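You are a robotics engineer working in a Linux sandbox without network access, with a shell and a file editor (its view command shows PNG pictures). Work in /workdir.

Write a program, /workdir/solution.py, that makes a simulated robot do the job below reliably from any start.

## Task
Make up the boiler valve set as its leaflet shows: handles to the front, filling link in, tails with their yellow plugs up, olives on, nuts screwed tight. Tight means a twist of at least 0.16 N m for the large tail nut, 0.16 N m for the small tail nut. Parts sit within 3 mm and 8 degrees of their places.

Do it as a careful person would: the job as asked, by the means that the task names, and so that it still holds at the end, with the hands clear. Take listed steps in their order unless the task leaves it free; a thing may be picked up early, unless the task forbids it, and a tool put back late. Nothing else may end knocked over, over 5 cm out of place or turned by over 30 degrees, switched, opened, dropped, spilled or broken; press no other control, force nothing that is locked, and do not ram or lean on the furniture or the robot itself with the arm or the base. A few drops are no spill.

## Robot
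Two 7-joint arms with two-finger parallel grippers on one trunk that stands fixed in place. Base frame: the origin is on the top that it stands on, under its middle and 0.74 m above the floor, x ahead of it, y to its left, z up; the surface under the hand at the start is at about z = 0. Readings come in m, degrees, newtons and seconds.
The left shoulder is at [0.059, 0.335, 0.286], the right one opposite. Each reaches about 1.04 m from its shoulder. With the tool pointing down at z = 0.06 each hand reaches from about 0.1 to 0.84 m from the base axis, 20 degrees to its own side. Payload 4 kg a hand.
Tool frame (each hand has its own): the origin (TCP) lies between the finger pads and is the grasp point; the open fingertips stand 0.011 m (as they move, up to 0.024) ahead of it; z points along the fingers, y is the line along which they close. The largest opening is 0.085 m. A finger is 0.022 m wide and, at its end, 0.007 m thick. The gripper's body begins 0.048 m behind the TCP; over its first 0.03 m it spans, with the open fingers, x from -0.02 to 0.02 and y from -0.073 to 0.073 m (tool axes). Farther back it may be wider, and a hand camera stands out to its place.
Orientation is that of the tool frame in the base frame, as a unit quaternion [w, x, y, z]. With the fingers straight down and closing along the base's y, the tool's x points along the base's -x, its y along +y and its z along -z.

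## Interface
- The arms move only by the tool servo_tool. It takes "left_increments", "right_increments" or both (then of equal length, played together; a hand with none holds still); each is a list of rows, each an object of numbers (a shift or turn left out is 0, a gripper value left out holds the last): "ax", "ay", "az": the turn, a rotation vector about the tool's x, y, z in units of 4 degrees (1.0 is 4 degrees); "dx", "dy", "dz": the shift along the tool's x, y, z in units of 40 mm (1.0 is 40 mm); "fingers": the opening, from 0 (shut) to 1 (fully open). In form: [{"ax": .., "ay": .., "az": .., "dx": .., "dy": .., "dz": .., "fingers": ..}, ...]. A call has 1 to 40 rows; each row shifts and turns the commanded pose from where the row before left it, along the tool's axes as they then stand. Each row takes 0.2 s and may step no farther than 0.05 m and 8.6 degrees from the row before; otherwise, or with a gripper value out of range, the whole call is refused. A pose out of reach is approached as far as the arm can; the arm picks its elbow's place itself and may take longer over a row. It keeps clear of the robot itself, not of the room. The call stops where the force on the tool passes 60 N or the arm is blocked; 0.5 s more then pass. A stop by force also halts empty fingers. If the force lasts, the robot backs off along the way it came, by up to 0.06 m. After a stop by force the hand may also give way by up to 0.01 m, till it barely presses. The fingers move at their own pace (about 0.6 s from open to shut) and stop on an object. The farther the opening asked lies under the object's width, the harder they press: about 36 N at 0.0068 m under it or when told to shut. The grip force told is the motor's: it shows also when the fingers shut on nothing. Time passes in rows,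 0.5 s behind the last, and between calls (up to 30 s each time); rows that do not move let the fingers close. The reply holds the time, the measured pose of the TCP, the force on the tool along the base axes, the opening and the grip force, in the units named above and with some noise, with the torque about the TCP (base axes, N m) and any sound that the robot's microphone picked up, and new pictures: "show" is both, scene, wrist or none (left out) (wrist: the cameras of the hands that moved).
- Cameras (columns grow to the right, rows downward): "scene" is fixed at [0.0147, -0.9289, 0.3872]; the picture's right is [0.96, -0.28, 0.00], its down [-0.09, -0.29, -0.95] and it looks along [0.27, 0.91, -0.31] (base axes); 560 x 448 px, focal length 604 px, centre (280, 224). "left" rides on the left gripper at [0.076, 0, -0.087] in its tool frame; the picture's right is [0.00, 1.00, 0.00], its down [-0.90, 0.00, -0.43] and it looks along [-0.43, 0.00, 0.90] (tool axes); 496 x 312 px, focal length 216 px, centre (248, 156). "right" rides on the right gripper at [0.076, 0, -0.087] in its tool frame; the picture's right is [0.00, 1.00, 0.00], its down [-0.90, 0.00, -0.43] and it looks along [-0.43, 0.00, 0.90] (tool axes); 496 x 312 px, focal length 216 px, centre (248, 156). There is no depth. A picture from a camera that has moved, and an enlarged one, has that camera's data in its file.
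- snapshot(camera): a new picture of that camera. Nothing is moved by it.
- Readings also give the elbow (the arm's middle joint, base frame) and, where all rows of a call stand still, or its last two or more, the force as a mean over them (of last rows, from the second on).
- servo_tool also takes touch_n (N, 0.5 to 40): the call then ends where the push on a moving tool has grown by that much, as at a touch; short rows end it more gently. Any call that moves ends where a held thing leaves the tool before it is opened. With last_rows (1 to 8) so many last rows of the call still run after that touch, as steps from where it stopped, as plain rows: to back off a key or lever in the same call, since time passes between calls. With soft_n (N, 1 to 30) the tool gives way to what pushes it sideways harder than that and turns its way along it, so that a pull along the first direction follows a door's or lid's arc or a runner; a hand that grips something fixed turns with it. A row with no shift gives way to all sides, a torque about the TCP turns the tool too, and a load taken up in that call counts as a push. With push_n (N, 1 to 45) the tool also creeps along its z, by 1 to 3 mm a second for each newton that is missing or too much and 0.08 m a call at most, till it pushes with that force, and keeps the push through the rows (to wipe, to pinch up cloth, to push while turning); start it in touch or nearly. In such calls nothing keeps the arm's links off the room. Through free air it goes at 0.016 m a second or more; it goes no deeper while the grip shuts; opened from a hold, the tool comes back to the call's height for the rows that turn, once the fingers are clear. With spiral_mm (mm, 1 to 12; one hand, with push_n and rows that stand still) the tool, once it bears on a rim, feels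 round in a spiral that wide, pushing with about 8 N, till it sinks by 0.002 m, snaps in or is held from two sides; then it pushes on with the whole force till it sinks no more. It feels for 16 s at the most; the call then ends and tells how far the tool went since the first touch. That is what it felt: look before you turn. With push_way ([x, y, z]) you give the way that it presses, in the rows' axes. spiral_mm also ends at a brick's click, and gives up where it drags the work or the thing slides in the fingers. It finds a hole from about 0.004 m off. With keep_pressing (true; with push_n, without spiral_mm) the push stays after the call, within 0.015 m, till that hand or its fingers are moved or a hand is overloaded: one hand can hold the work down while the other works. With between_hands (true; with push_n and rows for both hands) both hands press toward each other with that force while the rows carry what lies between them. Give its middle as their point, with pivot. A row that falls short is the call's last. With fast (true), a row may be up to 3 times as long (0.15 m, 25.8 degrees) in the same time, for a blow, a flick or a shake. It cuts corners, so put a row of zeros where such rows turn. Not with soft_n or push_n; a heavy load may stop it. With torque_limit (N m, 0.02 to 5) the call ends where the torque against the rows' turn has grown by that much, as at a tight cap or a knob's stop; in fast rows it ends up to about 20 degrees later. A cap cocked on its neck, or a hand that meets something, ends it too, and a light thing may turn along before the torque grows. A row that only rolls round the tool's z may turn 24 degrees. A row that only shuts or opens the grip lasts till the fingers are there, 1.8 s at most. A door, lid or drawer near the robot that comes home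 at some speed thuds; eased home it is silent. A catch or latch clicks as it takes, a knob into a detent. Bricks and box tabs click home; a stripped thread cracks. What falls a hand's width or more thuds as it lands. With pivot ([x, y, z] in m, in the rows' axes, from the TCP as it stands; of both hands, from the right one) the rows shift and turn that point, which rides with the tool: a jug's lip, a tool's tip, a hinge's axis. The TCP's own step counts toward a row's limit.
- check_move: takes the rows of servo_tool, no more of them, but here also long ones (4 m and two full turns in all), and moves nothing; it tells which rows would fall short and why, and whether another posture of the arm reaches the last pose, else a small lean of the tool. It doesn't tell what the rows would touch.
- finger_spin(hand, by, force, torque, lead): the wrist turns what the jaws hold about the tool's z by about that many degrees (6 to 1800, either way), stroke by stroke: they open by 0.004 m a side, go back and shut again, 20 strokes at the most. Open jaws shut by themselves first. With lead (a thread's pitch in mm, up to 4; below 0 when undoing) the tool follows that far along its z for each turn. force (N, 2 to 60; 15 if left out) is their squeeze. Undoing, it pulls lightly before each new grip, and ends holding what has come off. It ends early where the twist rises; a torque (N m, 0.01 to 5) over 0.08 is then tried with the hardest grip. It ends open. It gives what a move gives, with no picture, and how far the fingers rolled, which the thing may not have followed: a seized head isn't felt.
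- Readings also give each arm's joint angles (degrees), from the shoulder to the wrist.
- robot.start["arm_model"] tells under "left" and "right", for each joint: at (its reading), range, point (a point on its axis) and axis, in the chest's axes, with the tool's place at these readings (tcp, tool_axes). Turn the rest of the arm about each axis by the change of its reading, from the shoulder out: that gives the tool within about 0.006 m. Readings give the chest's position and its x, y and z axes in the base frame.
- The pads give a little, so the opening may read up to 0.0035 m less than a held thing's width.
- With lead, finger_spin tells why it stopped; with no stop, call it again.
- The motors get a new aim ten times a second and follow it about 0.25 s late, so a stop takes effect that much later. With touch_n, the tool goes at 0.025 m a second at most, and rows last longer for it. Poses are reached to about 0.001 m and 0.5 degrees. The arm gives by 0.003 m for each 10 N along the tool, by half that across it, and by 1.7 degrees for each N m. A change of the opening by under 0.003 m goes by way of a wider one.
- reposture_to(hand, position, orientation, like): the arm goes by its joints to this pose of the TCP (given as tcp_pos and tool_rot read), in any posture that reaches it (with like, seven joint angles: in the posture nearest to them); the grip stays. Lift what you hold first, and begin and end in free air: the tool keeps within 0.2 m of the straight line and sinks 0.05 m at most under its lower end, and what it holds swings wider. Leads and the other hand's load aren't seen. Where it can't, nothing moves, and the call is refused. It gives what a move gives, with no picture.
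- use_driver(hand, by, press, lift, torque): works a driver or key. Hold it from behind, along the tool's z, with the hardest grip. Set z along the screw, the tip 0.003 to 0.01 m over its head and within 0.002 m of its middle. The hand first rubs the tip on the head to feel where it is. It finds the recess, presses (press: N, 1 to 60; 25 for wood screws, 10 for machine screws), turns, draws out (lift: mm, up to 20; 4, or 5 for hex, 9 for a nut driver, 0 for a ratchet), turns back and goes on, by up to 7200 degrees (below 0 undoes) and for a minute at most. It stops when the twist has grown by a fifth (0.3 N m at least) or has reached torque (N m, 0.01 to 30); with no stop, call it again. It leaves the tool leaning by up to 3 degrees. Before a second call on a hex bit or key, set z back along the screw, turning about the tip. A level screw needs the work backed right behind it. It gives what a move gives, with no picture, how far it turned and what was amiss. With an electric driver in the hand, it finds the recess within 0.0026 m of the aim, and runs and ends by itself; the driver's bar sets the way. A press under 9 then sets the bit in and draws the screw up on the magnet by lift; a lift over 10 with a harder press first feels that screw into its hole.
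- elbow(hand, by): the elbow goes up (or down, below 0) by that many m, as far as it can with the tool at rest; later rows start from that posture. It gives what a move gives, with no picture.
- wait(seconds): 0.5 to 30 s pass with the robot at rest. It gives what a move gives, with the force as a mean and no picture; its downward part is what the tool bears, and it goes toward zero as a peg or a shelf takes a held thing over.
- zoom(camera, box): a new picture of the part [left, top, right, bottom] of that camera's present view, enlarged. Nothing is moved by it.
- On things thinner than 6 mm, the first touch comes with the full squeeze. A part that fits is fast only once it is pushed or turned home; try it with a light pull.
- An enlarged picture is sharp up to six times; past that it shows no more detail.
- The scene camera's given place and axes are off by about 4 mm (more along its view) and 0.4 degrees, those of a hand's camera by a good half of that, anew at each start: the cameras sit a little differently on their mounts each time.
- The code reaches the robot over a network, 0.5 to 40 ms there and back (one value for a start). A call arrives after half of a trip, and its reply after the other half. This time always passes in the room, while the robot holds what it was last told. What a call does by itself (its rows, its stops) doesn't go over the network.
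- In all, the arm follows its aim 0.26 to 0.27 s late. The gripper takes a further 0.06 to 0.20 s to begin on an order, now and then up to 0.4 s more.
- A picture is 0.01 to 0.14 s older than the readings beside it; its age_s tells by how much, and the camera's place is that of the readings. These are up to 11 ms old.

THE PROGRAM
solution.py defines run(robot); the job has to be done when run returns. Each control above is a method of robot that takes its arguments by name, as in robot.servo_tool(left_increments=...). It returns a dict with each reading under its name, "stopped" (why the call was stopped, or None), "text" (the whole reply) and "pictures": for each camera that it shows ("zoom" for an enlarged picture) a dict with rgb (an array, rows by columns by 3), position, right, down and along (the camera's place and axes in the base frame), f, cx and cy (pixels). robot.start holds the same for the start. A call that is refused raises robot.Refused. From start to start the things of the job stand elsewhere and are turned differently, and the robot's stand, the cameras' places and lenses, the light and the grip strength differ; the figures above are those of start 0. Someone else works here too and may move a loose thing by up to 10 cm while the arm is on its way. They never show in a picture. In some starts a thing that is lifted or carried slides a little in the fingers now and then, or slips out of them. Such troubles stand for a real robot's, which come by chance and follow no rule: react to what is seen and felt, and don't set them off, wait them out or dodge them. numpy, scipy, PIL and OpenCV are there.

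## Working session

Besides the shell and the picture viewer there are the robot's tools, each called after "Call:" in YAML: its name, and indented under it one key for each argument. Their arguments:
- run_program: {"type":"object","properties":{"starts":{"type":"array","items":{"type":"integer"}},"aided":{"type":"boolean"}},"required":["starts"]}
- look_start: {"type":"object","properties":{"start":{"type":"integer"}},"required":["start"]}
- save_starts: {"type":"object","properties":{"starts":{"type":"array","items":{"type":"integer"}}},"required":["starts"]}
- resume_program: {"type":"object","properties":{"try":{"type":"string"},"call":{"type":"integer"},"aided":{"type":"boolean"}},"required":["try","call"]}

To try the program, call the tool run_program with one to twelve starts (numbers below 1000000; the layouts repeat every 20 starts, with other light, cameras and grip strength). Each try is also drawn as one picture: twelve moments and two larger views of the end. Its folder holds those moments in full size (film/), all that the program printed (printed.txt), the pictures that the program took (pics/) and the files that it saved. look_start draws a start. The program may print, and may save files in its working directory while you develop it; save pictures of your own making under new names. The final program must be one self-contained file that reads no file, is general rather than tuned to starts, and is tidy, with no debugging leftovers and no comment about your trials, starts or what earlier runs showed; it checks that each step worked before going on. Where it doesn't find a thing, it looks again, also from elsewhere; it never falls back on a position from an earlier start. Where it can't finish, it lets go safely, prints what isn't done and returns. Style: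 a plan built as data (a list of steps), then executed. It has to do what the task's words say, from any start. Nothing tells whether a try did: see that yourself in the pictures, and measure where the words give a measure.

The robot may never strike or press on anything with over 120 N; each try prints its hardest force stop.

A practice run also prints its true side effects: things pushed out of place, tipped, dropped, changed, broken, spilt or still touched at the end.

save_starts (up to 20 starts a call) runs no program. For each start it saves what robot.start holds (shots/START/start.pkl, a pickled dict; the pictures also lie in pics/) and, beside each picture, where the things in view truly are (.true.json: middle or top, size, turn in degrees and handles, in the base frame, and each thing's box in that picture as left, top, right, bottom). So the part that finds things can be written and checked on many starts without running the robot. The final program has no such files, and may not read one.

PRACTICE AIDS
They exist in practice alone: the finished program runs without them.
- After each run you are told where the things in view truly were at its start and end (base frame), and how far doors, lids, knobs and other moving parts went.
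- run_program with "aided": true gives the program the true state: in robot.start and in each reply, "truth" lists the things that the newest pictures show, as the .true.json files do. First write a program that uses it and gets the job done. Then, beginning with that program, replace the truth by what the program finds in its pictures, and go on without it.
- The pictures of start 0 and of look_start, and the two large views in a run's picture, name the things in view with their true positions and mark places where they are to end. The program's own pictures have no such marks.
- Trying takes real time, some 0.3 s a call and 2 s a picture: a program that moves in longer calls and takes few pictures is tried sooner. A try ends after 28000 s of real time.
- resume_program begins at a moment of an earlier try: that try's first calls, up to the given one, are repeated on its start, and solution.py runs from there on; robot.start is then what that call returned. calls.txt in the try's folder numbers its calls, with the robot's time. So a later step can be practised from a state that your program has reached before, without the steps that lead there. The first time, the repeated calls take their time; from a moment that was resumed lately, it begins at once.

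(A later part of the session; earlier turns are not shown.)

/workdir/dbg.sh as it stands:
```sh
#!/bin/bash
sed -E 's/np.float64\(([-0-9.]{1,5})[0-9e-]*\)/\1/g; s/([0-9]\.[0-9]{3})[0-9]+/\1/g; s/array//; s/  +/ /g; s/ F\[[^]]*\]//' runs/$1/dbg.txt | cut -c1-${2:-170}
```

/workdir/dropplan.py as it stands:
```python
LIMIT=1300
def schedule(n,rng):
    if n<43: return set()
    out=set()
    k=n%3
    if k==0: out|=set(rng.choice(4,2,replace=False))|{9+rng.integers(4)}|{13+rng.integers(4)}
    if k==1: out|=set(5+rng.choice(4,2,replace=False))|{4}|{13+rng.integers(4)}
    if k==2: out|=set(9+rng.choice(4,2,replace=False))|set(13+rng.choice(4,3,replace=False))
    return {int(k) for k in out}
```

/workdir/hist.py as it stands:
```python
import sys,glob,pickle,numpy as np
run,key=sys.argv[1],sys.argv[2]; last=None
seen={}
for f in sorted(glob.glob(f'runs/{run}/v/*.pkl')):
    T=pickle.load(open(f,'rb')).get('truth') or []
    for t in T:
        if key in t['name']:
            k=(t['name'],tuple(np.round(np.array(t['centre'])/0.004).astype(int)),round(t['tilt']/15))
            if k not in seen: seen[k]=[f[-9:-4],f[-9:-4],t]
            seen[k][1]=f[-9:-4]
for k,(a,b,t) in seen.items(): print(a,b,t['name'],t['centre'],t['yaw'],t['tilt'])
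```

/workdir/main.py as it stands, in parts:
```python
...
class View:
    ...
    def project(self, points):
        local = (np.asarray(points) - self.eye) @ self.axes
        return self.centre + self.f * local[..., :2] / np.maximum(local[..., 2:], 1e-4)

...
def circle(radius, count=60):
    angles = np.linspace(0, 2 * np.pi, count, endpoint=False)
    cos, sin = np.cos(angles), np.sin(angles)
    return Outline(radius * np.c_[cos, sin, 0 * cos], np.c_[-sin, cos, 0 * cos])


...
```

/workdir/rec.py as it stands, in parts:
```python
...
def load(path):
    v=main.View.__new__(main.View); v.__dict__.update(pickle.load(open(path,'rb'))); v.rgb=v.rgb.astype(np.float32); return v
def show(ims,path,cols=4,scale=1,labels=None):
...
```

Call:
run_program:
  starts: [40,41,42,43,44,45,46,47,48,49,50,51]
  aided: true

```text
start 40: the program ran to its end; ended at 1200 s after 934 calls; force stops 0; side effects: none; picture: runs/031_start40/film.png
truly, at the start (base frame, m): large red-handled valve middle [0.294, 0.331, 0.049], turned -92.0 degrees; large plugged copper tail middle [0.378, -0.426, 0.051], turned -86.0 degrees; large tail olive middle [0.224, -0.438, 0.028], turned -86.0 degrees; small red-handled valve middle [0.29, 0.216, 0.049], turned -92.0 degrees; small plugged copper tail middle [0.364, -0.24, 0.051], turned -86.0 degrees; small blue-handled valve middle [0.394, 0.212, 0.049], turned -92.0 degrees; small plugged copper tail middle [0.369, -0.302, 0.051], turned -86.0 degrees; large blue-handled valve middle [0.397, 0.327, 0.049], turned -92.0 degrees; large plugged copper tail middle [0.373, -0.364, 0.051], turned -86.0 degrees; large tail olive middle [0.219, -0.376, 0.028], turned -86.0 degrees; filling link middle [0.212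, 0.273, 0.029], turned -92.0 degrees; large tail nut middle [0.298, -0.432, 0.026], turned -86.0 degrees; small tail nut middle [0.284, -0.246, 0.026], turned -86.0 degrees; small tail nut middle [0.298, -0.298, 0.026], turned 77.0 degrees; large tail nut middle [0.294, -0.37, 0.026], turned -86.0 degrees; valve jig middle [0.285, -0.02, 0.028], turned -90.0 degrees
truly, at the end (base frame, m): large red-handled valve middle [0.28, 0.079, 0.06], turned -92.0 degrees; large plugged copper tail middle [0.285, 0.079, 0.135], turned 158.0 degrees; small red-handled valve middle [0.28, 0.014, 0.06], turned -93.0 degrees; small plugged copper tail middle [0.285, 0.014, 0.135], turned 148.0 degrees; small blue-handled valve middle [0.293, -0.054, 0.06], turned -92.0 degrees; small plugged copper tail middle [0.285, -0.053, 0.135], turned -65.0 degrees; large blue-handled valve middle [0.292, -0.12, 0.06], turned -92.0 degrees; large plugged copper tail middle [0.285, -0.119, 0.135], turned 142.0 degrees; large tail olive middle [0.285, -0.119, 0.107], turned -92.0 degrees; filling link middle [0.318, -0.088, 0.092], turned -90.0 degrees; large tail nut middle [0.285, 0.079, 0.104], turned 35.0 degrees; small tail nut middle [0.285, -0.053, 0.104], turned -40.0 degrees; small tail nut middle [0.285, 0.013, 0.104], turned 140.0 degrees; large tail nut middle [0.285, -0.119, 0.104], turned 37.0 degrees; blue t-shirt middle [0.47, -0.695, 0.03], its own corners (two of the hem, then the upper outer ends) [[0.555, -0.836, 0.006], [0.545, -0.67, 0.014], [0.503, -0.796, 0.061], [0.543, -0.778, 0.011]], the middle of its top edge [0.577, -0.537, 0.022], 18% lying open; tail board middle [0.291, -0.342, 0.016], turned -87.0 degrees
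The valve set is made up.
calls 934 real 1968 cpu 35

start 41: the program ran to its end; ended at 1699 s after 1311 calls; force stops 0; side effects: none; picture: runs/031_start41/film.png
truly, at the start (base frame, m): large red-handled valve middle [0.334, 0.289, 0.049], turned -86.0 degrees; large plugged copper tail middle [0.362, -0.466, 0.051], turned -93.0 degrees; large tail olive middle [0.207, -0.457, 0.028], turned -93.0 degrees; small red-handled valve middle [0.343, 0.175, 0.049], turned -86.0 degrees; small plugged copper tail middle [0.372, -0.28, 0.051], turned -93.0 degrees; small tail olive middle [0.218, -0.271, 0.029], turned -93.0 degrees; small blue-handled valve middle [0.446, 0.182, 0.049], turned -86.0 degrees; small plugged copper tail middle [0.369, -0.342, 0.051], turned -93.0 degrees; small tail olive middle [0.214, -0.333, 0.029], turned -93.0 degrees; large blue-handled valve middle [0.436, 0.297, 0.049], turned -86.0 degrees; large plugged copper tail middle [0.365, -0.404, 0.051], turned -93.0 degrees; large tail olive middle [0.211, -0.395, 0.028], turned -93.0 degrees; filling link middle [0.259, 0.224, 0.029], turned -86.0 degrees; large tail nut middle [0.272, -0.475, 0.026], turned -35.0 degrees; small tail nut middle [0.277, -0.267, 0.026], turned -17.0 degrees; small tail nut middle [0.289, -0.338, 0.026], turned -93.0 degrees
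truly, at the end (base frame, m): large red-handled valve middle [0.33, 0.029, 0.06], turned -90.0 degrees; large plugged copper tail middle [0.335, 0.029, 0.135], turned -93.0 degrees; large tail olive middle [0.335, 0.029, 0.107], turned -91.0 degrees; small red-handled valve middle [0.33, -0.038, 0.06], turned -90.0 degrees; small plugged copper tail middle [0.336, -0.038, 0.135], turned -93.0 degrees; small tail olive middle [0.335, -0.103, 0.107], turned -91.0 degrees; small blue-handled valve middle [0.344, -0.103, 0.06], turned -90.0 degrees; small plugged copper tail middle [0.335, -0.103, 0.135], turned -95.0 degrees; small tail olive middle [0.336, -0.038, 0.107], turned -90.0 degrees; large blue-handled valve middle [0.343, -0.169, 0.06], turned -90.0 degrees; large plugged copper tail middle [0.335, -0.169, 0.135], turned -92.0 degrees; large tail olive middle [0.313, -0.163, 0.012], turned -70.0 degrees; filling link middle [0.369, -0.136, 0.092], turned -90.0 degrees; large tail nut middle [0.277, -0.473, 0.026], turned -33.0 degrees; small tail nut middle [0.277, -0.266, 0.026], turned -15.0 degrees; small tail nut middle [0.29, -0.336, 0.026], turned -92.0 degrees
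large olive at place 4: the right arm did not get through: stopped in row 7 (right hand): the held thing left the tool; the commanded pose is now the measured one
while letting go: the right arm did not get through: stopped in row 1 (right hand): the held thing left the tool; the commanded pose is now the measured one
large olive at place 4: the large olive is not to be seen
EXC 1311 Enough()
calls 1311 real 2192 cpu 234

start 42: the program ran to its end; ended at 1191 s after 937 calls; force stops 0; side effects: none; picture: runs/031_start42/film.png
truly, at the start (base frame, m): large red-handled valve middle [0.3, 0.368, 0.049], turned -91.0 degrees; large plugged copper tail middle [0.395, -0.373, 0.051], turned -86.0 degrees; large tail olive middle [0.241, -0.384, 0.028], turned -86.0 degrees; small red-handled valve middle [0.298, 0.253, 0.049], turned -91.0 degrees; small plugged copper tail middle [0.382, -0.187, 0.051], turned -86.0 degrees; small tail olive middle [0.227, -0.199, 0.029], turned -86.0 degrees; small blue-handled valve middle [0.401, 0.252, 0.049], turned -91.0 degrees; small plugged copper tail middle [0.386, -0.249, 0.051], turned -86.0 degrees; small tail olive middle [0.232, -0.26, 0.029], turned -86.0 degrees; large blue-handled valve middle [0.402, 0.367, 0.049], turned -91.0 degrees; large plugged copper tail middle [0.391, -0.311, 0.051], turned -86.0 degrees; large tail olive middle [0.236, -0.322, 0.028], turned -86.0 degrees; filling link middle [0.219, 0.31, 0.029], turned -91.0 degrees; large tail nut middle [0.328, -0.371, 0.026], turned -59.0 degrees; small tail nut middle [0.302, -0.193, 0.026], turned -86.0 degrees; small tail nut middle [0.302, -0.245, 0.026], turned -96.0 degrees
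truly, at the end (base frame, m): large red-handled valve middle [0.28, 0.129, 0.06], turned -92.0 degrees; large plugged copper tail middle [0.285, 0.129, 0.135], turned -72.0 degrees; small red-handled valve middle [0.28, 0.063, 0.06], turned -92.0 degrees; small plugged copper tail middle [0.285, 0.063, 0.135], turned -57.0 degrees; small blue-handled valve middle [0.293, -0.003, 0.06], turned -93.0 degrees; small plugged copper tail middle [0.285, -0.003, 0.135], turned 91.0 degrees; large blue-handled valve middle [0.292, -0.07, 0.06], turned -92.0 degrees; large plugged copper tail middle [0.285, -0.07, 0.135], turned 67.0 degrees; large tail olive middle [0.285, -0.07, 0.107], turned -92.0 degrees; filling link middle [0.318, -0.037, 0.092], turned -90.0 degrees; large tail nut middle [0.285, -0.07, 0.104], turned 34.0 degrees; small tail nut middle [0.285, 0.062, 0.104], turned -41.0 degrees; small tail nut middle [0.285, -0.003, 0.104], turned -40.0 degrees; large tail nut middle [0.285, 0.129, 0.104], turned -25.0 degrees; blue t-shirt middle [0.47, -0.645, 0.03], its own corners (two of the hem, then the upper outer ends) [[0.555, -0.786, 0.006], [0.545, -0.62, 0.014], [0.503, -0.746, 0.061], [0.543, -0.728, 0.011]], the middle of its top edge [0.577, -0.487, 0.022], 18% lying open; wash crate middle [0.455, -0.78, 0.025], turned -90.0 degrees
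The valve set is made up.
calls 937 real 1961 cpu 30

start 43: the program ran to its end; ended at 1764 s after 1256 calls; force stops 0; side effects: none; picture: runs/031_start43/film.png
truly, at the start (base frame, m): large red-handled valve middle [0.334, 0.337, 0.049], turned -89.0 degrees; large plugged copper tail middle [0.454, -0.474, 0.051], turned -91.0 degrees; large tail olive middle [0.299, -0.472, 0.028], turned -91.0 degrees; small red-handled valve middle [0.336, 0.222, 0.049], turned -89.0 degrees; small plugged copper tail middle [0.457, -0.289, 0.051], turned -91.0 degrees; small tail olive middle [0.302, -0.287, 0.029], turned -91.0 degrees; small blue-handled valve middle [0.439, 0.223, 0.049], turned -89.0 degrees; small plugged copper tail middle [0.456, -0.351, 0.051], turned -91.0 degrees; small tail olive middle [0.301, -0.349, 0.029], turned -91.0 degrees; large blue-handled valve middle [0.436, 0.338, 0.049], turned -89.0 degrees; large plugged copper tail middle [0.455, -0.413, 0.051], turned -91.0 degrees; large tail olive middle [0.3, -0.41, 0.028], turned -91.0 degrees; filling link middle [0.255, 0.275, 0.029], turned -89.0 degrees; large tail nut middle [0.383, -0.474, 0.026], turned -95.0 degrees; small tail nut middle [0.377, -0.287, 0.026], turned -91.0 degrees; small tail nut middle [0.376, -0.349, 0.026], turned -91.0 degrees
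truly, at the end (base frame, m): large red-handled valve middle [0.33, 0.029, 0.06], turned -90.0 degrees; large plugged copper tail middle [0.335, -0.168, 0.135], turned -91.0 degrees; small red-handled valve middle [0.33, -0.038, 0.06], turned -90.0 degrees; small blue-handled valve middle [0.343, -0.102, 0.06], turned -88.0 degrees; large blue-handled valve middle [0.342, -0.168, 0.06], turned -89.0 degrees; large tail olive middle [0.335, -0.168, 0.107], turned -90.0 degrees; filling link middle [0.368, -0.134, 0.092], turned -90.0 degrees; large tail nut middle [0.335, -0.168, 0.111], turned 30.0 degrees; tail board middle [0.375, -0.381, 0.016], turned -91.0 degrees; blue t-shirt middle [0.52, -0.745, 0.03], its own corners (two of the hem, then the upper outer ends) [[0.605, -0.886, 0.006], [0.595, -0.72, 0.014], [0.553, -0.846, 0.061], [0.593, -0.828, 0.011]], the middle of its top edge [0.627, -0.587, 0.022], 18% lying open; black van tray middle [0.265, 0.755, 0.015], turned -90.0 degrees; yellow sock tray middle [0.525, 0.795, 0.015], turned -90.0 degrees; valve board middle [0.35, 0.277, 0.009], turned -89.0 degrees
fl2:ok@171+68 st1:ok@285+178 st2:ok@463+238 ln0:ok@990+81 calls 1256 real 2301 cpu 280

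start 44: the program ran to its end; ended at 1767 s after 1312 calls; force stops 0; side effects: vs cold olive on the floor; picture: runs/031_start44/film.png
truly, at the start (base frame, m): large red-handled valve middle [0.334, 0.384, 0.049], turned -86.0 degrees; large plugged copper tail middle [0.364, -0.374, 0.051], turned -91.0 degrees; large tail olive middle [0.209, -0.37, 0.028], turned -91.0 degrees; small red-handled valve middle [0.342, 0.269, 0.049], turned -86.0 degrees; small plugged copper tail middle [0.368, -0.188, 0.051], turned -91.0 degrees; small blue-handled valve middle [0.445, 0.276, 0.049], turned -86.0 degrees; small plugged copper tail middle [0.367, -0.25, 0.051], turned -91.0 degrees; large blue-handled valve middle [0.437, 0.39, 0.049], turned -86.0 degrees; large plugged copper tail middle [0.366, -0.312, 0.051], turned -91.0 degrees; large tail olive middle [0.211, -0.308, 0.028], turned -91.0 degrees; filling link middle [0.259, 0.318, 0.029], turned -86.0 degrees; large tail nut middle [0.302, -0.389, 0.026], turned 63.0 degrees; small tail nut middle [0.295, -0.194, 0.026], turned 76.0 degrees; small tail nut middle [0.287, -0.248, 0.026], turned -91.0 degrees; large tail nut middle [0.286, -0.31, 0.026], turned -91.0 degrees; valve jig middle [0.335, 0.03, 0.028], turned -90.0 degrees
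truly, at the end (base frame, m): large red-handled valve middle [0.33, 0.129, 0.06], turned -90.0 degrees; large plugged copper tail middle [0.336, 0.129, 0.135], turned -90.0 degrees; large tail olive middle [0.209, -0.37, 0.028], turned -91.0 degrees; small red-handled valve middle [0.33, 0.062, 0.06], turned -90.0 degrees; small plugged copper tail middle [0.335, 0.063, 0.135], turned -92.0 degrees; small blue-handled valve middle [0.344, -0.003, 0.06], turned -91.0 degrees; small plugged copper tail middle [0.335, -0.002, 0.135], turned -91.0 degrees; large blue-handled valve middle [0.343, -0.069, 0.06], turned -90.0 degrees; large plugged copper tail middle [0.336, -0.069, 0.135], turned -91.0 degrees; filling link middle [0.369, -0.036, 0.092], turned -90.0 degrees; large tail nut middle [0.302, -0.388, 0.026], turned 63.0 degrees; small tail nut middle [0.295, -0.193, 0.026], turned 76.0 degrees; small tail nut middle [0.287, -0.247, 0.026], turned -91.0 degrees; large tail nut middle [0.286, -0.309, 0.026], turned -91.0 degrees; tail board middle [0.286, -0.278, 0.016], turned -91.0 degrees; valve board middle [0.353, 0.325, 0.009], turned -86.0 degrees
EXC 1312 Enough()
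lo0:ok@371+98 calls 1312 real 2203 cpu 234

start 45: the program ran to its end; ended at 1448 s after 1131 calls; force stops 0; side effects: none; picture: runs/031_start45/film.png
truly, at the start (base frame, m): large red-handled valve middle [0.345, 0.382, 0.049], turned -96.0 degrees; large plugged copper tail middle [0.451, -0.431, 0.051], turned -87.0 degrees; large tail olive middle [0.296, -0.44, 0.028], turned -87.0 degrees; small red-handled valve middle [0.334, 0.267, 0.049], turned -96.0 degrees; small plugged copper tail middle [0.44, -0.246, 0.051], turned -87.0 degrees; small tail olive middle [0.285, -0.255, 0.029], turned -87.0 degrees; small blue-handled valve middle [0.437, 0.257, 0.049], turned -96.0 degrees; small plugged copper tail middle [0.443, -0.308, 0.051], turned -87.0 degrees; large blue-handled valve middle [0.447, 0.371, 0.049], turned -96.0 degrees; large plugged copper tail middle [0.447, -0.369, 0.051], turned -87.0 degrees; large tail olive middle [0.292, -0.378, 0.028], turned -87.0 degrees; filling link middle [0.26, 0.33, 0.029], turned -96.0 degrees; large tail nut middle [0.356, -0.436, 0.026], turned -52.0 degrees; small tail nut middle [0.36, -0.25, 0.026], turned -87.0 degrees; small tail nut middle [0.364, -0.312, 0.026], turned -87.0 degrees; large tail nut middle [0.367, -0.374, 0.026], turned -87.0 degrees
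truly, at the end (base frame, m): large red-handled valve middle [0.33, 0.079, 0.06], turned -90.0 degrees; large plugged copper tail middle [0.335, 0.079, 0.135], turned -88.0 degrees; small red-handled valve middle [0.33, 0.013, 0.06], turned -90.0 degrees; small plugged copper tail middle [0.335, 0.013, 0.135], turned -90.0 degrees; small blue-handled valve middle [0.343, -0.054, 0.06], turned -90.0 degrees; small plugged copper tail middle [0.335, -0.054, 0.135], turned -86.0 degrees; large blue-handled valve middle [0.342, -0.119, 0.06], turned -91.0 degrees; large plugged copper tail middle [0.335, -0.119, 0.135], turned -88.0 degrees; large tail olive middle [0.335, -0.119, 0.107], turned -90.0 degrees; filling link middle [0.368, -0.087, 0.092], turned -91.0 degrees; large tail nut middle [0.335, 0.079, 0.111], turned 30.0 degrees; small tail nut middle [0.335, -0.054, 0.111], turned -30.0 degrees; small tail nut middle [0.335, 0.013, 0.111], turned -31.0 degrees; large tail nut middle [0.335, -0.119, 0.111], turned 30.0 degrees; blue t-shirt middle [0.52, -0.695, 0.03], its own corners (two of the hem, then the upper outer ends) [[0.605, -0.836, 0.006], [0.595, -0.67, 0.014], [0.553, -0.796, 0.061], [0.593, -0.778, 0.011]], the middle of its top edge [0.627, -0.537, 0.022], 18% lying open; tail board middle [0.366, -0.344, 0.016], turned -88.0 degrees
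sbv2:ok@108+79 lbv3:ok@187+152 so2:ok@614+138 sn2:ok@957+110 calls 1131 real 1879 cpu 132

start 46: the program ran to its end; ended at 2123 s after 1318 calls; force stops 0; side effects: none; picture: runs/031_start46/film.png
truly, at the start (base frame, m): large red-handled valve middle [0.378, 0.284, 0.049], turned -89.0 degrees; large plugged copper tail middle [0.434, -0.527, 0.051], turned -90.0 degrees; large tail olive middle [0.279, -0.525, 0.028], turned -90.0 degrees; small red-handled valve middle [0.38, 0.169, 0.049], turned -89.0 degrees; small plugged copper tail middle [0.435, -0.341, 0.051], turned -90.0 degrees; small tail olive middle [0.28, -0.339, 0.029], turned -90.0 degrees; small blue-handled valve middle [0.483, 0.171, 0.049], turned -89.0 degrees; small plugged copper tail middle [0.435, -0.403, 0.051], turned -90.0 degrees; small tail olive middle [0.28, -0.401, 0.029], turned -90.0 degrees; large blue-handled valve middle [0.48, 0.286, 0.049], turned -89.0 degrees; large plugged copper tail middle [0.435, -0.465, 0.051], turned -90.0 degrees; large tail olive middle [0.28, -0.463, 0.028], turned -90.0 degrees; filling link middle [0.299, 0.223, 0.029], turned -89.0 degrees; large tail nut middle [0.354, -0.526, 0.026], turned -90.0 degrees; small tail nut middle [0.337, -0.342, 0.026], turned 93.0 degrees; small tail nut middle [0.355, -0.402, 0.026], turned -90.0 degrees
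truly, at the end (base frame, m): large red-handled valve middle [0.33, -0.02, 0.06], turned -90.0 degrees; large plugged copper tail middle [0.335, -0.02, 0.135], turned -90.0 degrees; large tail olive middle [0.279, -0.525, 0.028], turned -90.0 degrees; small red-handled valve middle [0.33, -0.088, 0.06], turned -90.0 degrees; small plugged copper tail middle [0.574, -0.498, 0.046], turned 2.0 degrees; small tail olive middle [0.28, -0.339, 0.029], turned -90.0 degrees; small blue-handled valve middle [0.344, -0.153, 0.06], turned -90.0 degrees; small plugged copper tail middle [0.335, -0.088, 0.135], turned -90.0 degrees; small tail olive middle [0.28, -0.401, 0.029], turned -90.0 degrees; large blue-handled valve middle [0.343, -0.218, 0.06], turned -89.0 degrees; large plugged copper tail middle [0.435, -0.465, 0.051], turned -90.0 degrees; large tail olive middle [0.28, -0.463, 0.028], turned -90.0 degrees; filling link middle [0.33, 0.232, 0.026], turned -66.0 degrees; large tail nut middle [0.354, -0.526, 0.026], turned -90.0 degrees; small tail nut middle [0.337, -0.342, 0.026], turned 93.0 degrees; small tail nut middle [0.355, -0.402, 0.026], turned -90.0 degrees
EXC 1312 Enough()
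fl2:FAIL@185+833 st1:ok@1057+86 calls 1312 real 2863 cpu 640

start 47: the program ran to its end; ended at 1842 s after 1302 calls; force stops 0; side effects: vs back tail is still touched; picture: runs/031_start47/film.png
truly, at the start (base frame, m): large red-handled valve middle [0.353, 0.388, 0.049], turned -94.0 degrees; large plugged copper tail middle [0.337, -0.39, 0.051], turned -104.0 degrees; large tail olive middle [0.186, -0.353, 0.028], turned -104.0 degrees; small red-handled valve middle [0.344, 0.273, 0.049], turned -94.0 degrees; small plugged copper tail middle [0.381, -0.209, 0.051], turned -104.0 degrees; small blue-handled valve middle [0.447, 0.265, 0.049], turned -94.0 degrees; small plugged copper tail middle [0.366, -0.27, 0.051], turned -104.0 degrees; small tail olive middle [0.216, -0.233, 0.029], turned -104.0 degrees; large blue-handled valve middle [0.455, 0.38, 0.049], turned -94.0 degrees; large plugged copper tail middle [0.352, -0.33, 0.051], turned -104.0 degrees; large tail olive middle [0.201, -0.293, 0.028], turned -104.0 degrees; filling link middle [0.269, 0.334, 0.029], turned -94.0 degrees; large tail nut middle [0.259, -0.371, 0.026], turned -104.0 degrees; small tail nut middle [0.304, -0.19, 0.026], turned -104.0 degrees; small tail nut middle [0.278, -0.247, 0.026], turned 177.0 degrees; large tail nut middle [0.274, -0.311, 0.026], turned -104.0 degrees
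truly, at the end (base frame, m): large red-handled valve middle [0.33, 0.129, 0.06], turned -90.0 degrees; large plugged copper tail middle [0.335, 0.129, 0.135], turned -109.0 degrees; large tail olive middle [0.186, -0.353, 0.028], turned -104.0 degrees; small red-handled valve middle [0.63, 0.432, 0.017], turned 14.0 degrees; small plugged copper tail middle [0.335, -0.003, 0.135], turned -104.0 degrees; small tail olive middle [0.231, -0.172, 0.029], turned -104.0 degrees; small blue-handled valve middle [0.344, -0.002, 0.06], turned -90.0 degrees; small plugged copper tail middle [0.366, -0.27, 0.051], turned -104.0 degrees; small tail olive middle [0.216, -0.233, 0.029], turned -104.0 degrees; large blue-handled valve middle [0.343, -0.069, 0.06], turned -90.0 degrees; large plugged copper tail middle [0.335, -0.069, 0.135], turned -104.0 degrees; large tail olive middle [0.201, -0.293, 0.028], turned -104.0 degrees; filling link middle [0.25, 0.343, 0.026], turned -136.0 degrees; large tail nut middle [0.259, -0.371, 0.026], turned -104.0 degrees; small tail nut middle [0.304, -0.19, 0.026], turned -104.0 degrees; small tail nut middle [0.278, -0.247, 0.026], turned 177.0 degrees
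EXC 1301 Enough()
srv1:FAIL@272+612 fl2:FAIL@1045+147 calls 1301 real 2260 cpu 308

start 48: the program ran to its end; ended at 1704 s after 1314 calls; force stops 0; side effects: none; picture: runs/031_start48/film.png
truly, at the start (base frame, m): large red-handled valve middle [0.264, 0.413, 0.049], turned -74.0 degrees; large plugged copper tail middle [0.345, -0.393, 0.051], turned -102.0 degrees; large tail olive middle [0.194, -0.36, 0.028], turned -102.0 degrees; small red-handled valve middle [0.294, 0.302, 0.049], turned -74.0 degrees; small plugged copper tail middle [0.384, -0.211, 0.051], turned -102.0 degrees; small tail olive middle [0.233, -0.178, 0.029], turned -102.0 degrees; small blue-handled valve middle [0.394, 0.33, 0.049], turned -74.0 degrees; small plugged copper tail middle [0.371, -0.271, 0.051], turned -102.0 degrees; large blue-handled valve middle [0.362, 0.44, 0.049], turned -74.0 degrees; large plugged copper tail middle [0.358, -0.332, 0.051], turned -102.0 degrees; large tail olive middle [0.207, -0.3, 0.028], turned -102.0 degrees; filling link middle [0.203, 0.334, 0.029], turned -74.0 degrees; large tail nut middle [0.267, -0.376, 0.026], turned -102.0 degrees; small tail nut middle [0.306, -0.194, 0.026], turned -102.0 degrees; small tail nut middle [0.281, -0.254, 0.026], turned -27.0 degrees; large tail nut middle [0.28, -0.315, 0.026], turned -102.0 degrees
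truly, at the end (base frame, m): large red-handled valve middle [0.28, 0.129, 0.06], turned -91.0 degrees; large plugged copper tail middle [0.132, 0.142, 0.011], turned -90.0 degrees; large tail olive middle [0.27, 0.102, 0.054], turned 93.0 degrees; small red-handled valve middle [0.511, 0.248, 0.018], turned -162.0 degrees; small plugged copper tail middle [0.284, -0.003, 0.135], turned -102.0 degrees; small tail olive middle [0.257, -0.19, 0.021], turned -92.0 degrees; small blue-handled valve middle [0.293, -0.003, 0.06], turned -90.0 degrees; small plugged copper tail middle [0.37, -0.272, 0.051], turned -102.0 degrees; large blue-handled valve middle [0.293, -0.07, 0.06], turned -90.0 degrees; large plugged copper tail middle [0.285, -0.07, 0.135], turned -102.0 degrees; large tail olive middle [0.533, -0.34, 0.004], turned -90.0 degrees; filling link middle [0.319, -0.036, 0.092], turned -89.0 degrees; large tail nut middle [0.27, -0.377, 0.026], turned -102.0 degrees; small tail nut middle [0.307, -0.196, 0.026], turned -102.0 degrees; small tail nut middle [0.284, -0.255, 0.026], turned -27.0 degrees; large tail nut middle [0.283, -0.316, 0.026], turned -102.0 degrees
EXC 1314 Enough()
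lrv0:ok@28+82 srv1:FAIL@110+525 so2:ok@1012+79 calls 1314 real 2142 cpu 255

start 49: the program ran to its end; ended at 1961 s after 1315 calls; force stops 0; side effects: none; picture: runs/031_start49/film.png
truly, at the start (base frame, m): large red-handled valve middle [0.334, 0.285, 0.049], turned -93.0 degrees; large plugged copper tail middle [0.369, -0.484, 0.051], turned -99.0 degrees; large tail olive middle [0.216, -0.46, 0.028], turned -99.0 degrees; small red-handled valve middle [0.327, 0.17, 0.049], turned -93.0 degrees; small plugged copper tail middle [0.398, -0.301, 0.051], turned -99.0 degrees; small tail olive middle [0.245, -0.276, 0.029], turned -99.0 degrees; small blue-handled valve middle [0.43, 0.164, 0.049], turned -93.0 degrees; small plugged copper tail middle [0.388, -0.362, 0.051], turned -99.0 degrees; small tail olive middle [0.235, -0.338, 0.029], turned -99.0 degrees; large blue-handled valve middle [0.436, 0.279, 0.049], turned -93.0 degrees; large plugged copper tail middle [0.379, -0.423, 0.051], turned -99.0 degrees; large tail olive middle [0.225, -0.399, 0.028], turned -99.0 degrees; filling link middle [0.251, 0.23, 0.029], turned -93.0 degrees; large tail nut middle [0.29, -0.472, 0.026], turned -99.0 degrees; small tail nut middle [0.319, -0.288, 0.026], turned -99.0 degrees; small tail nut middle [0.309, -0.349, 0.026], turned -99.0 degrees
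truly, at the end (base frame, m): large red-handled valve middle [0.33, 0.029, 0.06], turned -90.0 degrees; large plugged copper tail middle [0.321, -0.447, 0.028], turned 74.0 degrees; large tail olive middle [0.216, -0.46, 0.028], turned -99.0 degrees; small red-handled valve middle [0.33, -0.038, 0.06], turned -90.0 degrees; small plugged copper tail middle [0.336, -0.038, 0.135], turned -112.0 degrees; small tail olive middle [0.245, -0.276, 0.029], turned -99.0 degrees; small blue-handled valve middle [0.343, -0.104, 0.06], turned -89.0 degrees; small plugged copper tail middle [0.335, -0.104, 0.135], turned -98.0 degrees; small tail olive middle [0.235, -0.338, 0.029], turned -99.0 degrees; large blue-handled valve middle [0.343, -0.169, 0.06], turned -91.0 degrees; large plugged copper tail middle [0.335, 0.028, 0.135], turned -90.0 degrees; large tail olive middle [0.225, -0.399, 0.028], turned -99.0 degrees; filling link middle [0.368, -0.136, 0.092], turned -89.0 degrees; large tail nut middle [0.289, -0.473, 0.026], turned -98.0 degrees; small tail nut middle [0.319, -0.288, 0.026], turned -99.0 degrees; small tail nut middle [0.309, -0.349, 0.026], turned -99.0 degrees
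EXC 1315 Enough()
fl2:ok@186+67 lt0:ok@253+177 st1:ok@430+303 calls 1315 real 2389 cpu 362

start 50: the program ran to its end; ended at 1756 s after 1303 calls; force stops 0; side effects: none; picture: runs/031_start50/film.png
truly, at the start (base frame, m): large red-handled valve middle [0.288, 0.329, 0.049], turned -84.0 degrees; large plugged copper tail middle [0.346, -0.442, 0.051], turned -87.0 degrees; small red-handled valve middle [0.301, 0.214, 0.049], turned -84.0 degrees; small plugged copper tail middle [0.337, -0.256, 0.051], turned -87.0 degrees; small blue-handled valve middle [0.403, 0.226, 0.049], turned -84.0 degrees; small plugged copper tail middle [0.34, -0.318, 0.051], turned -87.0 degrees; large blue-handled valve middle [0.39, 0.34, 0.049], turned -84.0 degrees; large plugged copper tail middle [0.343, -0.38, 0.051], turned -87.0 degrees; filling link middle [0.215, 0.26, 0.029], turned -84.0 degrees; large tail nut middle [0.266, -0.446, 0.026], turned -87.0 degrees; small tail nut middle [0.257, -0.26, 0.026], turned -87.0 degrees; small tail nut middle [0.26, -0.322, 0.026], turned -87.0 degrees; large tail nut middle [0.263, -0.384, 0.026], turned -87.0 degrees; valve set leaflet middle [0.57, -0.022, 0.133], turned -90.0 degrees; valve jig middle [0.285, -0.02, 0.028], turned -90.0 degrees; valve board middle [0.31, 0.271, 0.009], turned -84.0 degrees
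truly, at the end (base frame, m): large red-handled valve middle [0.28, 0.08, 0.06], turned -91.0 degrees; large plugged copper tail middle [0.285, 0.08, 0.135], turned -88.0 degrees; small red-handled valve middle [0.28, 0.014, 0.06], turned -90.0 degrees; small plugged copper tail middle [0.286, 0.014, 0.135], turned -87.0 degrees; small tail olive middle [0.181, -0.261, 0.03], turned -93.0 degrees; small blue-handled valve middle [0.293, -0.052, 0.06], turned -90.0 degrees; small plugged copper tail middle [0.284, -0.052, 0.135], turned -88.0 degrees; large blue-handled valve middle [0.293, -0.119, 0.06], turned -90.0 degrees; large plugged copper tail middle [0.286, -0.119, 0.135], turned -88.0 degrees; large tail olive middle [0.188, -0.387, 0.028], turned -88.0 degrees; filling link middle [0.318, -0.085, 0.092], turned -90.0 degrees; large tail nut middle [0.266, -0.445, 0.026], turned -87.0 degrees; small tail nut middle [0.258, -0.26, 0.026], turned -87.0 degrees; small tail nut middle [0.261, -0.321, 0.026], turned -88.0 degrees; large tail nut middle [0.264, -0.383, 0.026], turned -87.0 degrees; tail board middle [0.262, -0.353, 0.016], turned -88.0 degrees
EXC 1303 Enough()
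calls 1303 real 2196 cpu 211

start 51: the program ran to its end; ended at 1908 s after 1303 calls; force stops 0; side effects: vs back valve is still touched; picture: runs/031_start51/film.png
truly, at the start (base frame, m): large red-handled valve middle [0.282, 0.428, 0.049], turned -88.0 degrees; large plugged copper tail middle [0.35, -0.347, 0.051], turned -95.0 degrees; large tail olive middle [0.196, -0.332, 0.028], turned -95.0 degrees; small red-handled valve middle [0.286, 0.313, 0.049], turned -88.0 degrees; small plugged copper tail middle [0.368, -0.162, 0.051], turned -95.0 degrees; small tail olive middle [0.213, -0.147, 0.029], turned -95.0 degrees; small blue-handled valve middle [0.389, 0.316, 0.049], turned -88.0 degrees; small plugged copper tail middle [0.362, -0.223, 0.051], turned -95.0 degrees; small tail olive middle [0.208, -0.209, 0.029], turned -95.0 degrees; large blue-handled valve middle [0.385, 0.431, 0.049], turned -88.0 degrees; large plugged copper tail middle [0.356, -0.285, 0.051], turned -95.0 degrees; large tail olive middle [0.202, -0.271, 0.028], turned -95.0 degrees; filling link middle [0.204, 0.365, 0.029], turned -88.0 degrees; large tail nut middle [0.271, -0.339, 0.026], turned -95.0 degrees; small tail nut middle [0.288, -0.154, 0.026], turned -95.0 degrees; small tail nut middle [0.3, -0.225, 0.026], turned 135.0 degrees
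truly, at the end (base frame, m): large red-handled valve middle [0.28, 0.178, 0.06], turned -90.0 degrees; large plugged copper tail middle [0.35, -0.347, 0.051], turned -95.0 degrees; large tail olive middle [0.196, -0.332, 0.028], turned -95.0 degrees; small red-handled valve middle [0.552, 0.42, 0.017], turned 41.0 degrees; small plugged copper tail middle [0.368, -0.162, 0.051], turned -95.0 degrees; small tail olive middle [0.213, -0.147, 0.029], turned -95.0 degrees; small blue-handled valve middle [0.605, 0.444, 0.015], turned 37.0 degrees; small plugged copper tail middle [0.362, -0.223, 0.051], turned -95.0 degrees; small tail olive middle [0.208, -0.209, 0.029], turned -95.0 degrees; large blue-handled valve middle [0.567, 0.449, 0.044], turned -160.0 degrees; large plugged copper tail middle [0.356, -0.285, 0.051], turned -95.0 degrees; large tail olive middle [0.202, -0.271, 0.028], turned -95.0 degrees; filling link middle [0.204, 0.365, 0.029], turned -88.0 degrees; large tail nut middle [0.271, -0.339, 0.026], turned -95.0 degrees; small tail nut middle [0.288, -0.154, 0.026], turned -95.0 degrees; small tail nut middle [0.3, -0.225, 0.026], turned 135.0 degrees
EXC 1303 Enough()
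srv1:FAIL@72+428 sbv2:FAIL@500+661 calls 1303 real 2135 cpu 262
```

```bash
cd /workdir; cp -r parts tmp/parts_031; ./dbg.sh 031_start41 200 | grep -n "olive" | sed -n 18,40p; python3 hist.py 031_start41 "large tail olive"
```

```text
72:#461 t553 small olive shift w17.7 (-0.62, 0.471)
73:#465 t558 small olive target w17.7 (([ 335.44, -103.4 , 181. ]), -0.01, 0.641) err[1.8 0.5 3.7] yaw-91.0 tilt1
74:#477 t567 small olive hover w17.7 (-3.58, 0.649) err[ 2.1 -0.3 -0.3] yaw-90.0 tilt1
75:#480 t574 small olive down w17.7 5.489
76:#487 t584 large olive confirm w44.4 (([ 212.4, -395.6, 32. ]), (array([ 0.21, -0.4 , 0.03]), 0.0))
77:#492 t590 large olive gripped w24.7 err[-0.3 -0.1 -0. ] yaw-93.0 tilt0
78:#498 t595 large olive shift w24.7 (1.531, 0.518)
79:#500 t600 large olive trouble w0.3 the right arm did not get through: stopped in row 7 (right hand): the held thing left the tool; the commanded pose is now the measured one
80:#508 t612 large olive felt w21.5 (0.021, False)
81:#525 t634 large olive strays w85.0 (([ 299.3, -166.8, 216.6]), [(array([ 277.32, -264.56, 32. ]), 0, 0.71), (array([ 345.58, -158.27, 24. ]), 0, 0.49), (array([ 210.02, -270.01, 24. ]), 0, 0.49)])
83:#540 t661 large olive examined w85.0 
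84:#555 t683 large olive examined w85.0 
85:#566 t697 large olive examined w85.0 
86:#577 t713 large olive confirm w45.3 (([ 290. , -334.8, 32. ]), None)
87:#580 t715 large olive confirm w45.3 (([ 213.2, -394.8, 32. ]), None)
88:#583 t718 large olive confirm w45.3 (([ 276.4, -266. , 32. ]), None)
89:#586 t720 large olive confirm w45.3 (([ 288.4, -398. , 32. ]), None)
90:#589 t723 large olive confirm w45.3 (([ 212.4, -454.8, 32. ]), None)
91:#592 t725 large olive confirm w45.3 (([ 274.8, -474.8, 32. ]), None)
92:#595 t727 large olive confirm w45.3 (([ 362., -454., 32.]), None)
93:#598 t729 large olive confirm w45.3 (([ 364.4, -394.8, 32. ]), None)
94:#609 t745 large olive confirm w45.2 (([ 213.2, -394.8, 32. ]), None)
95:#612 t747 large olive confirm w45.2 (([ 289.2, -335.6, 32. ]), None)
0003r 0373r large tail olive [0.207, -0.457, 0.028] -93.0 0
0003r 0373r large tail olive [0.211, -0.395, 0.028] -93.0 0
0377r 0377r large tail olive [0.209, -0.457, 0.046] -93.0 0
0377r 0494r large tail olive [0.21, -0.396, 0.028] -93.0 0
0381r 0381r large tail olive [0.292, 0.03, 0.197] -93.0 0
0384r 0384r large tail olive [0.332, 0.031, 0.197] -93.0 0
0395r 0395r large tail olive [0.334, 0.029, 0.188] -93.0 0
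0403r 1311r large tail olive [0.335, 0.029, 0.107] -91.0 0
0498r 0498r large tail olive [0.21, -0.396, 0.046] -91.0 2
0505r 1311r large tail olive [0.313, -0.163, 0.012] -70.0 0
```

```bash
cd /workdir; for s in 44 50; do echo == $s; ./dbg.sh 031_start$s 210 | grep -E "olive|DROP" | grep -v "examined.*None" | head -34; done
```

```text
== 44
#376 t458 large olive confirm w44.4 (([ 285.2, -309.2, 32. ]), None)
#379 t461 large olive confirm w44.4 (([ 294.8, -194. , 32. ]), None)
#384 t469 large olive confirm w44.4 (([ 302., -390., 32.]), None)
#387 t472 large olive confirm w44.4 (([ 286. , -247.6, 32. ]), None)
#390 t474 large olive confirm w44.4 (([ 211.6, -310. , 32. ]), (array([ 0.21, -0.31, 0.03]), 0.0))
#397 t481 large olive gripped w24.8 err[-0.1 0.2 -0. ] yaw-91.0 tilt0
#403 t486 large olive shift w24.4 (1.231, 0.551)
DROP 9 large olive 0.114
large olive at place 1: dropped
#406 t490 large olive trouble w0.2 dropped
#418 t502 large olive strays w85.5 (([ 219.9, -307.8, 133.7]), [(array([ 211.31, -307.47, 32. ]), 0, 0.82), (array([ 210.75, -369.62, 32. ]), 0, 0.8), (array([ 287.08, -309.63, 32. ]), 0, 0.78), (array([ 303.42
#429 t522 large olive examined w85.5 (([ 210.13, -307.93, 32. ]), 0, 0.9)
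#432 t530 large olive confirm w45.3 (([ 210.13, -307.93, 32. ]), (array([ 0.21, -0.31, 0.03]), 33.479))
#442 t539 large olive gripped w24.3 err[-0.2 0. -0. ] yaw-90.0 tilt0
#448 t544 large olive shift w24.3 (-0.73, 0.556)
#452 t550 large olive target w24.3 (([335.72, 129.07, 181. ]), 0.018, 0.614) err[0.2 0.2 0.3] yaw-90.0 tilt0
#464 t560 large olive hover w24.3 (-0.53, 0.637) err[0.9 0.3 0.2] yaw-90.0 tilt0
#467 t567 large olive down w24.3 3.030
#480 t581 small olive strays w85.2 (([ 219.9, -307.8, 133.7]), [(array([ 287.45, -246.12, 32. ]), 0, 0.8), (array([ 213.84, -184.1 , 32. ]), 0, 0.79), (array([ 212.82, -246.43, 32. ]), 0, 0.78), (array([ 295.91
#495 t608 small olive examined w85.2 
#506 t624 small olive examined w85.2 (([ 213.52, -183.68, 32. ]), 0, 0.87)
#509 t631 small olive confirm w37.3 (([ 213.52, -183.68, 32. ]), (array([ 0.21, -0.18, 0.03]), -158.766))
#513 t636 small olive gripped w17.5 err[-0.4 0.4 -0. ] yaw-91.0 tilt0
#519 t641 small olive shift w17.5 (-0.62, 0.662)
#523 t646 small olive target w17.5 (([335.42, 62.25, 181. ]), 0.018, 0.636) err[0.4 0.2 0.2] yaw-91.0 tilt0
#530 t651 small olive hover w17.5 (-0.38, 0.800) err[ 0.3 -0.3 -0.1] yaw-91.0 tilt0
#533 t658 small olive down w17.5 6.782
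#546 t672 small olive strays w85.4 (([ 219.9, -307.8, 133.7]), [(array([ 212.86, -183.79, 24. ]), 0, 0.84), (array([ 287.77, -246.1 , 32. ]), 0, 0.8), (array([ 212.99, -246.39, 32. ]), 0, 0.79), (array([ 295.88
#557 t691 small olive examined w85.4 (([ 212.96, -183.99, 24. ]), 0, 0.72)
#560 t698 small olive confirm w37.4 (([ 212.96, -183.99, 24. ]), None)
#575 t719 small olive examined w84.9 
#586 t735 small olive examined w84.9 (([ 212.18, -245.56, 32. ]), 0, 0.88)
#589 t742 small olive confirm w37.4 (([ 212.18, -245.56, 32. ]), (array([ 0.21, -0.25, 0.03]), -141.871))
#596 t749 small olive gripped w17.3 err[0. 0.2 0. ] yaw-91.0 tilt0
== 50
#390 t467 large olive confirm w44.2 (([ 262. , -383.6, 32. ]), None)
#393 t470 large olive confirm w44.2 (([ 255.6, -260.4, 32. ]), None)
#398 t477 large olive confirm w44.2 (([ 191.6, -449.2, 32. ]), (array([ 0.19, -0.45, 0.03]), 0.0))
#407 t486 large olive gripped w24.7 err[ 0.2 0. -0. ] yaw-87.0 tilt0
#413 t491 large olive shift w24.7 (0.725, 0.540)
#417 t497 large olive target w24.7 (([285.5 , 80.01, 181. ]), -0.03, 0.566) err[-1.1 -0.3 -0.8] yaw-89.0 tilt1
#428 t505 large olive hover w24.7 (0.312, 0.684) err[-0.4 -0.2 -0.8] yaw-89.0 tilt1
#431 t513 large olive down w24.7 1.388
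#438 t522 small olive confirm w38.2 (([ 254.8, -260.4, 32. ]), None)
#441 t524 small olive confirm w38.2 (([ 258. , -322.8, 32. ]), None)
#444 t526 small olive confirm w38.2 (([ 184.4, -326. , 32. ]), (array([ 0.19, -0.32, 0.03]), 0.0))
#451 t533 small olive gripped w17.6 err[ 0.3 -0.3 -0. ] yaw-89.0 tilt1
#457 t538 small olive shift w17.6 (-0.13, 0.525)
#461 t544 small olive target w17.6 (([285.38, 13.71, 181. ]), -0.03, 0.641) err[ 0.8 -0.2 0.5] yaw-89.0 tilt1
#473 t552 small olive hover w17.6 (-0.58, 0.647) err[ 1.2 -0.4 -0.2] yaw-89.0 tilt1
#476 t560 small olive down w17.6 3.388
#483 t569 small olive confirm w38.2 (([ 254.8, -260.4, 32. ]), None)
#486 t571 small olive confirm w38.2 (([ 258. , -322.8, 32. ]), None)
#489 t573 small olive confirm w38.2 (([ 182.8, -264.4, 32. ]), (array([ 0.18, -0.26, 0.03]), 0.0))
#495 t579 small olive gripped w17.7 err[-0.3 -0.4 -0. ] yaw-88.0 tilt0
#501 t584 small olive shift w17.7 (-0.11, 0.480)
DROP 11 small olive 0.123
small olive at place 3: dropped
#504 t588 small olive trouble w0.0 dropped
#516 t600 small olive strays w85.2 (([ 192.8, -264. , 143.1]), [(array([ 261.65, -321.95, 32. ]), 0, 0.75), (array([ 180.99, -260.43, 32. ]), 0, 0.75), (array([ 258.51, -260.33, 32. ]), 0, 0.74), (array([ 188.0
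#531 t624 small olive examined w85.2 
#542 t644 small olive examined w85.2 (([ 180.71, -260.7 , 32. ]), 0, 0.77)
#545 t651 small olive confirm w37.9 (([ 180.71, -260.7 , 32. ]), None)
#560 t672 small olive examined w85.3 
#571 t688 small olive examined w85.3 
#582 t702 small olive examined w85.3 (([ 185.67, -327.01, 32. ]), 0, 0.51)
#585 t710 small olive confirm w37.9 (([ 185.67, -327.01, 32. ]), None)
#600 t731 small olive examined w85.1 
#615 t756 small olive examined w85.1 
```

```bash
cd /workdir; ls runs/031_start41/v | grep png | sed -n '/05[0-6]/p' | tr '\n' ' '; python3 - <<'E'
from exp import *
import glob
fs=[f for f in sorted(glob.glob('runs/031_start41/v/*.pkl')) if 504<int(f[-9:-5])<560][:9]
ims=[]
for f in fs:
    v=load(f); im=np.clip(v.rgb,0,255).astype(np.uint8).copy(); u=v.project(np.array([0.313,-0.163,0.012])); cv2.circle(im,(int(u[0]),int(u[1])),25,(255,0,255),1); ims.append(im)
show(ims,'tmp/a.png',3,1,[f[-9:-4] for f in fs])
E
```

```text
0051l.png 0054l.png 0505r.png 0515r.png 0520r.png 0525r.png 0530r.png 0535r.png 0540r.png 0545r.png 0550r.png 0555r.png 0560r.png 0563r.png 0566r.png 1052r.png 
```

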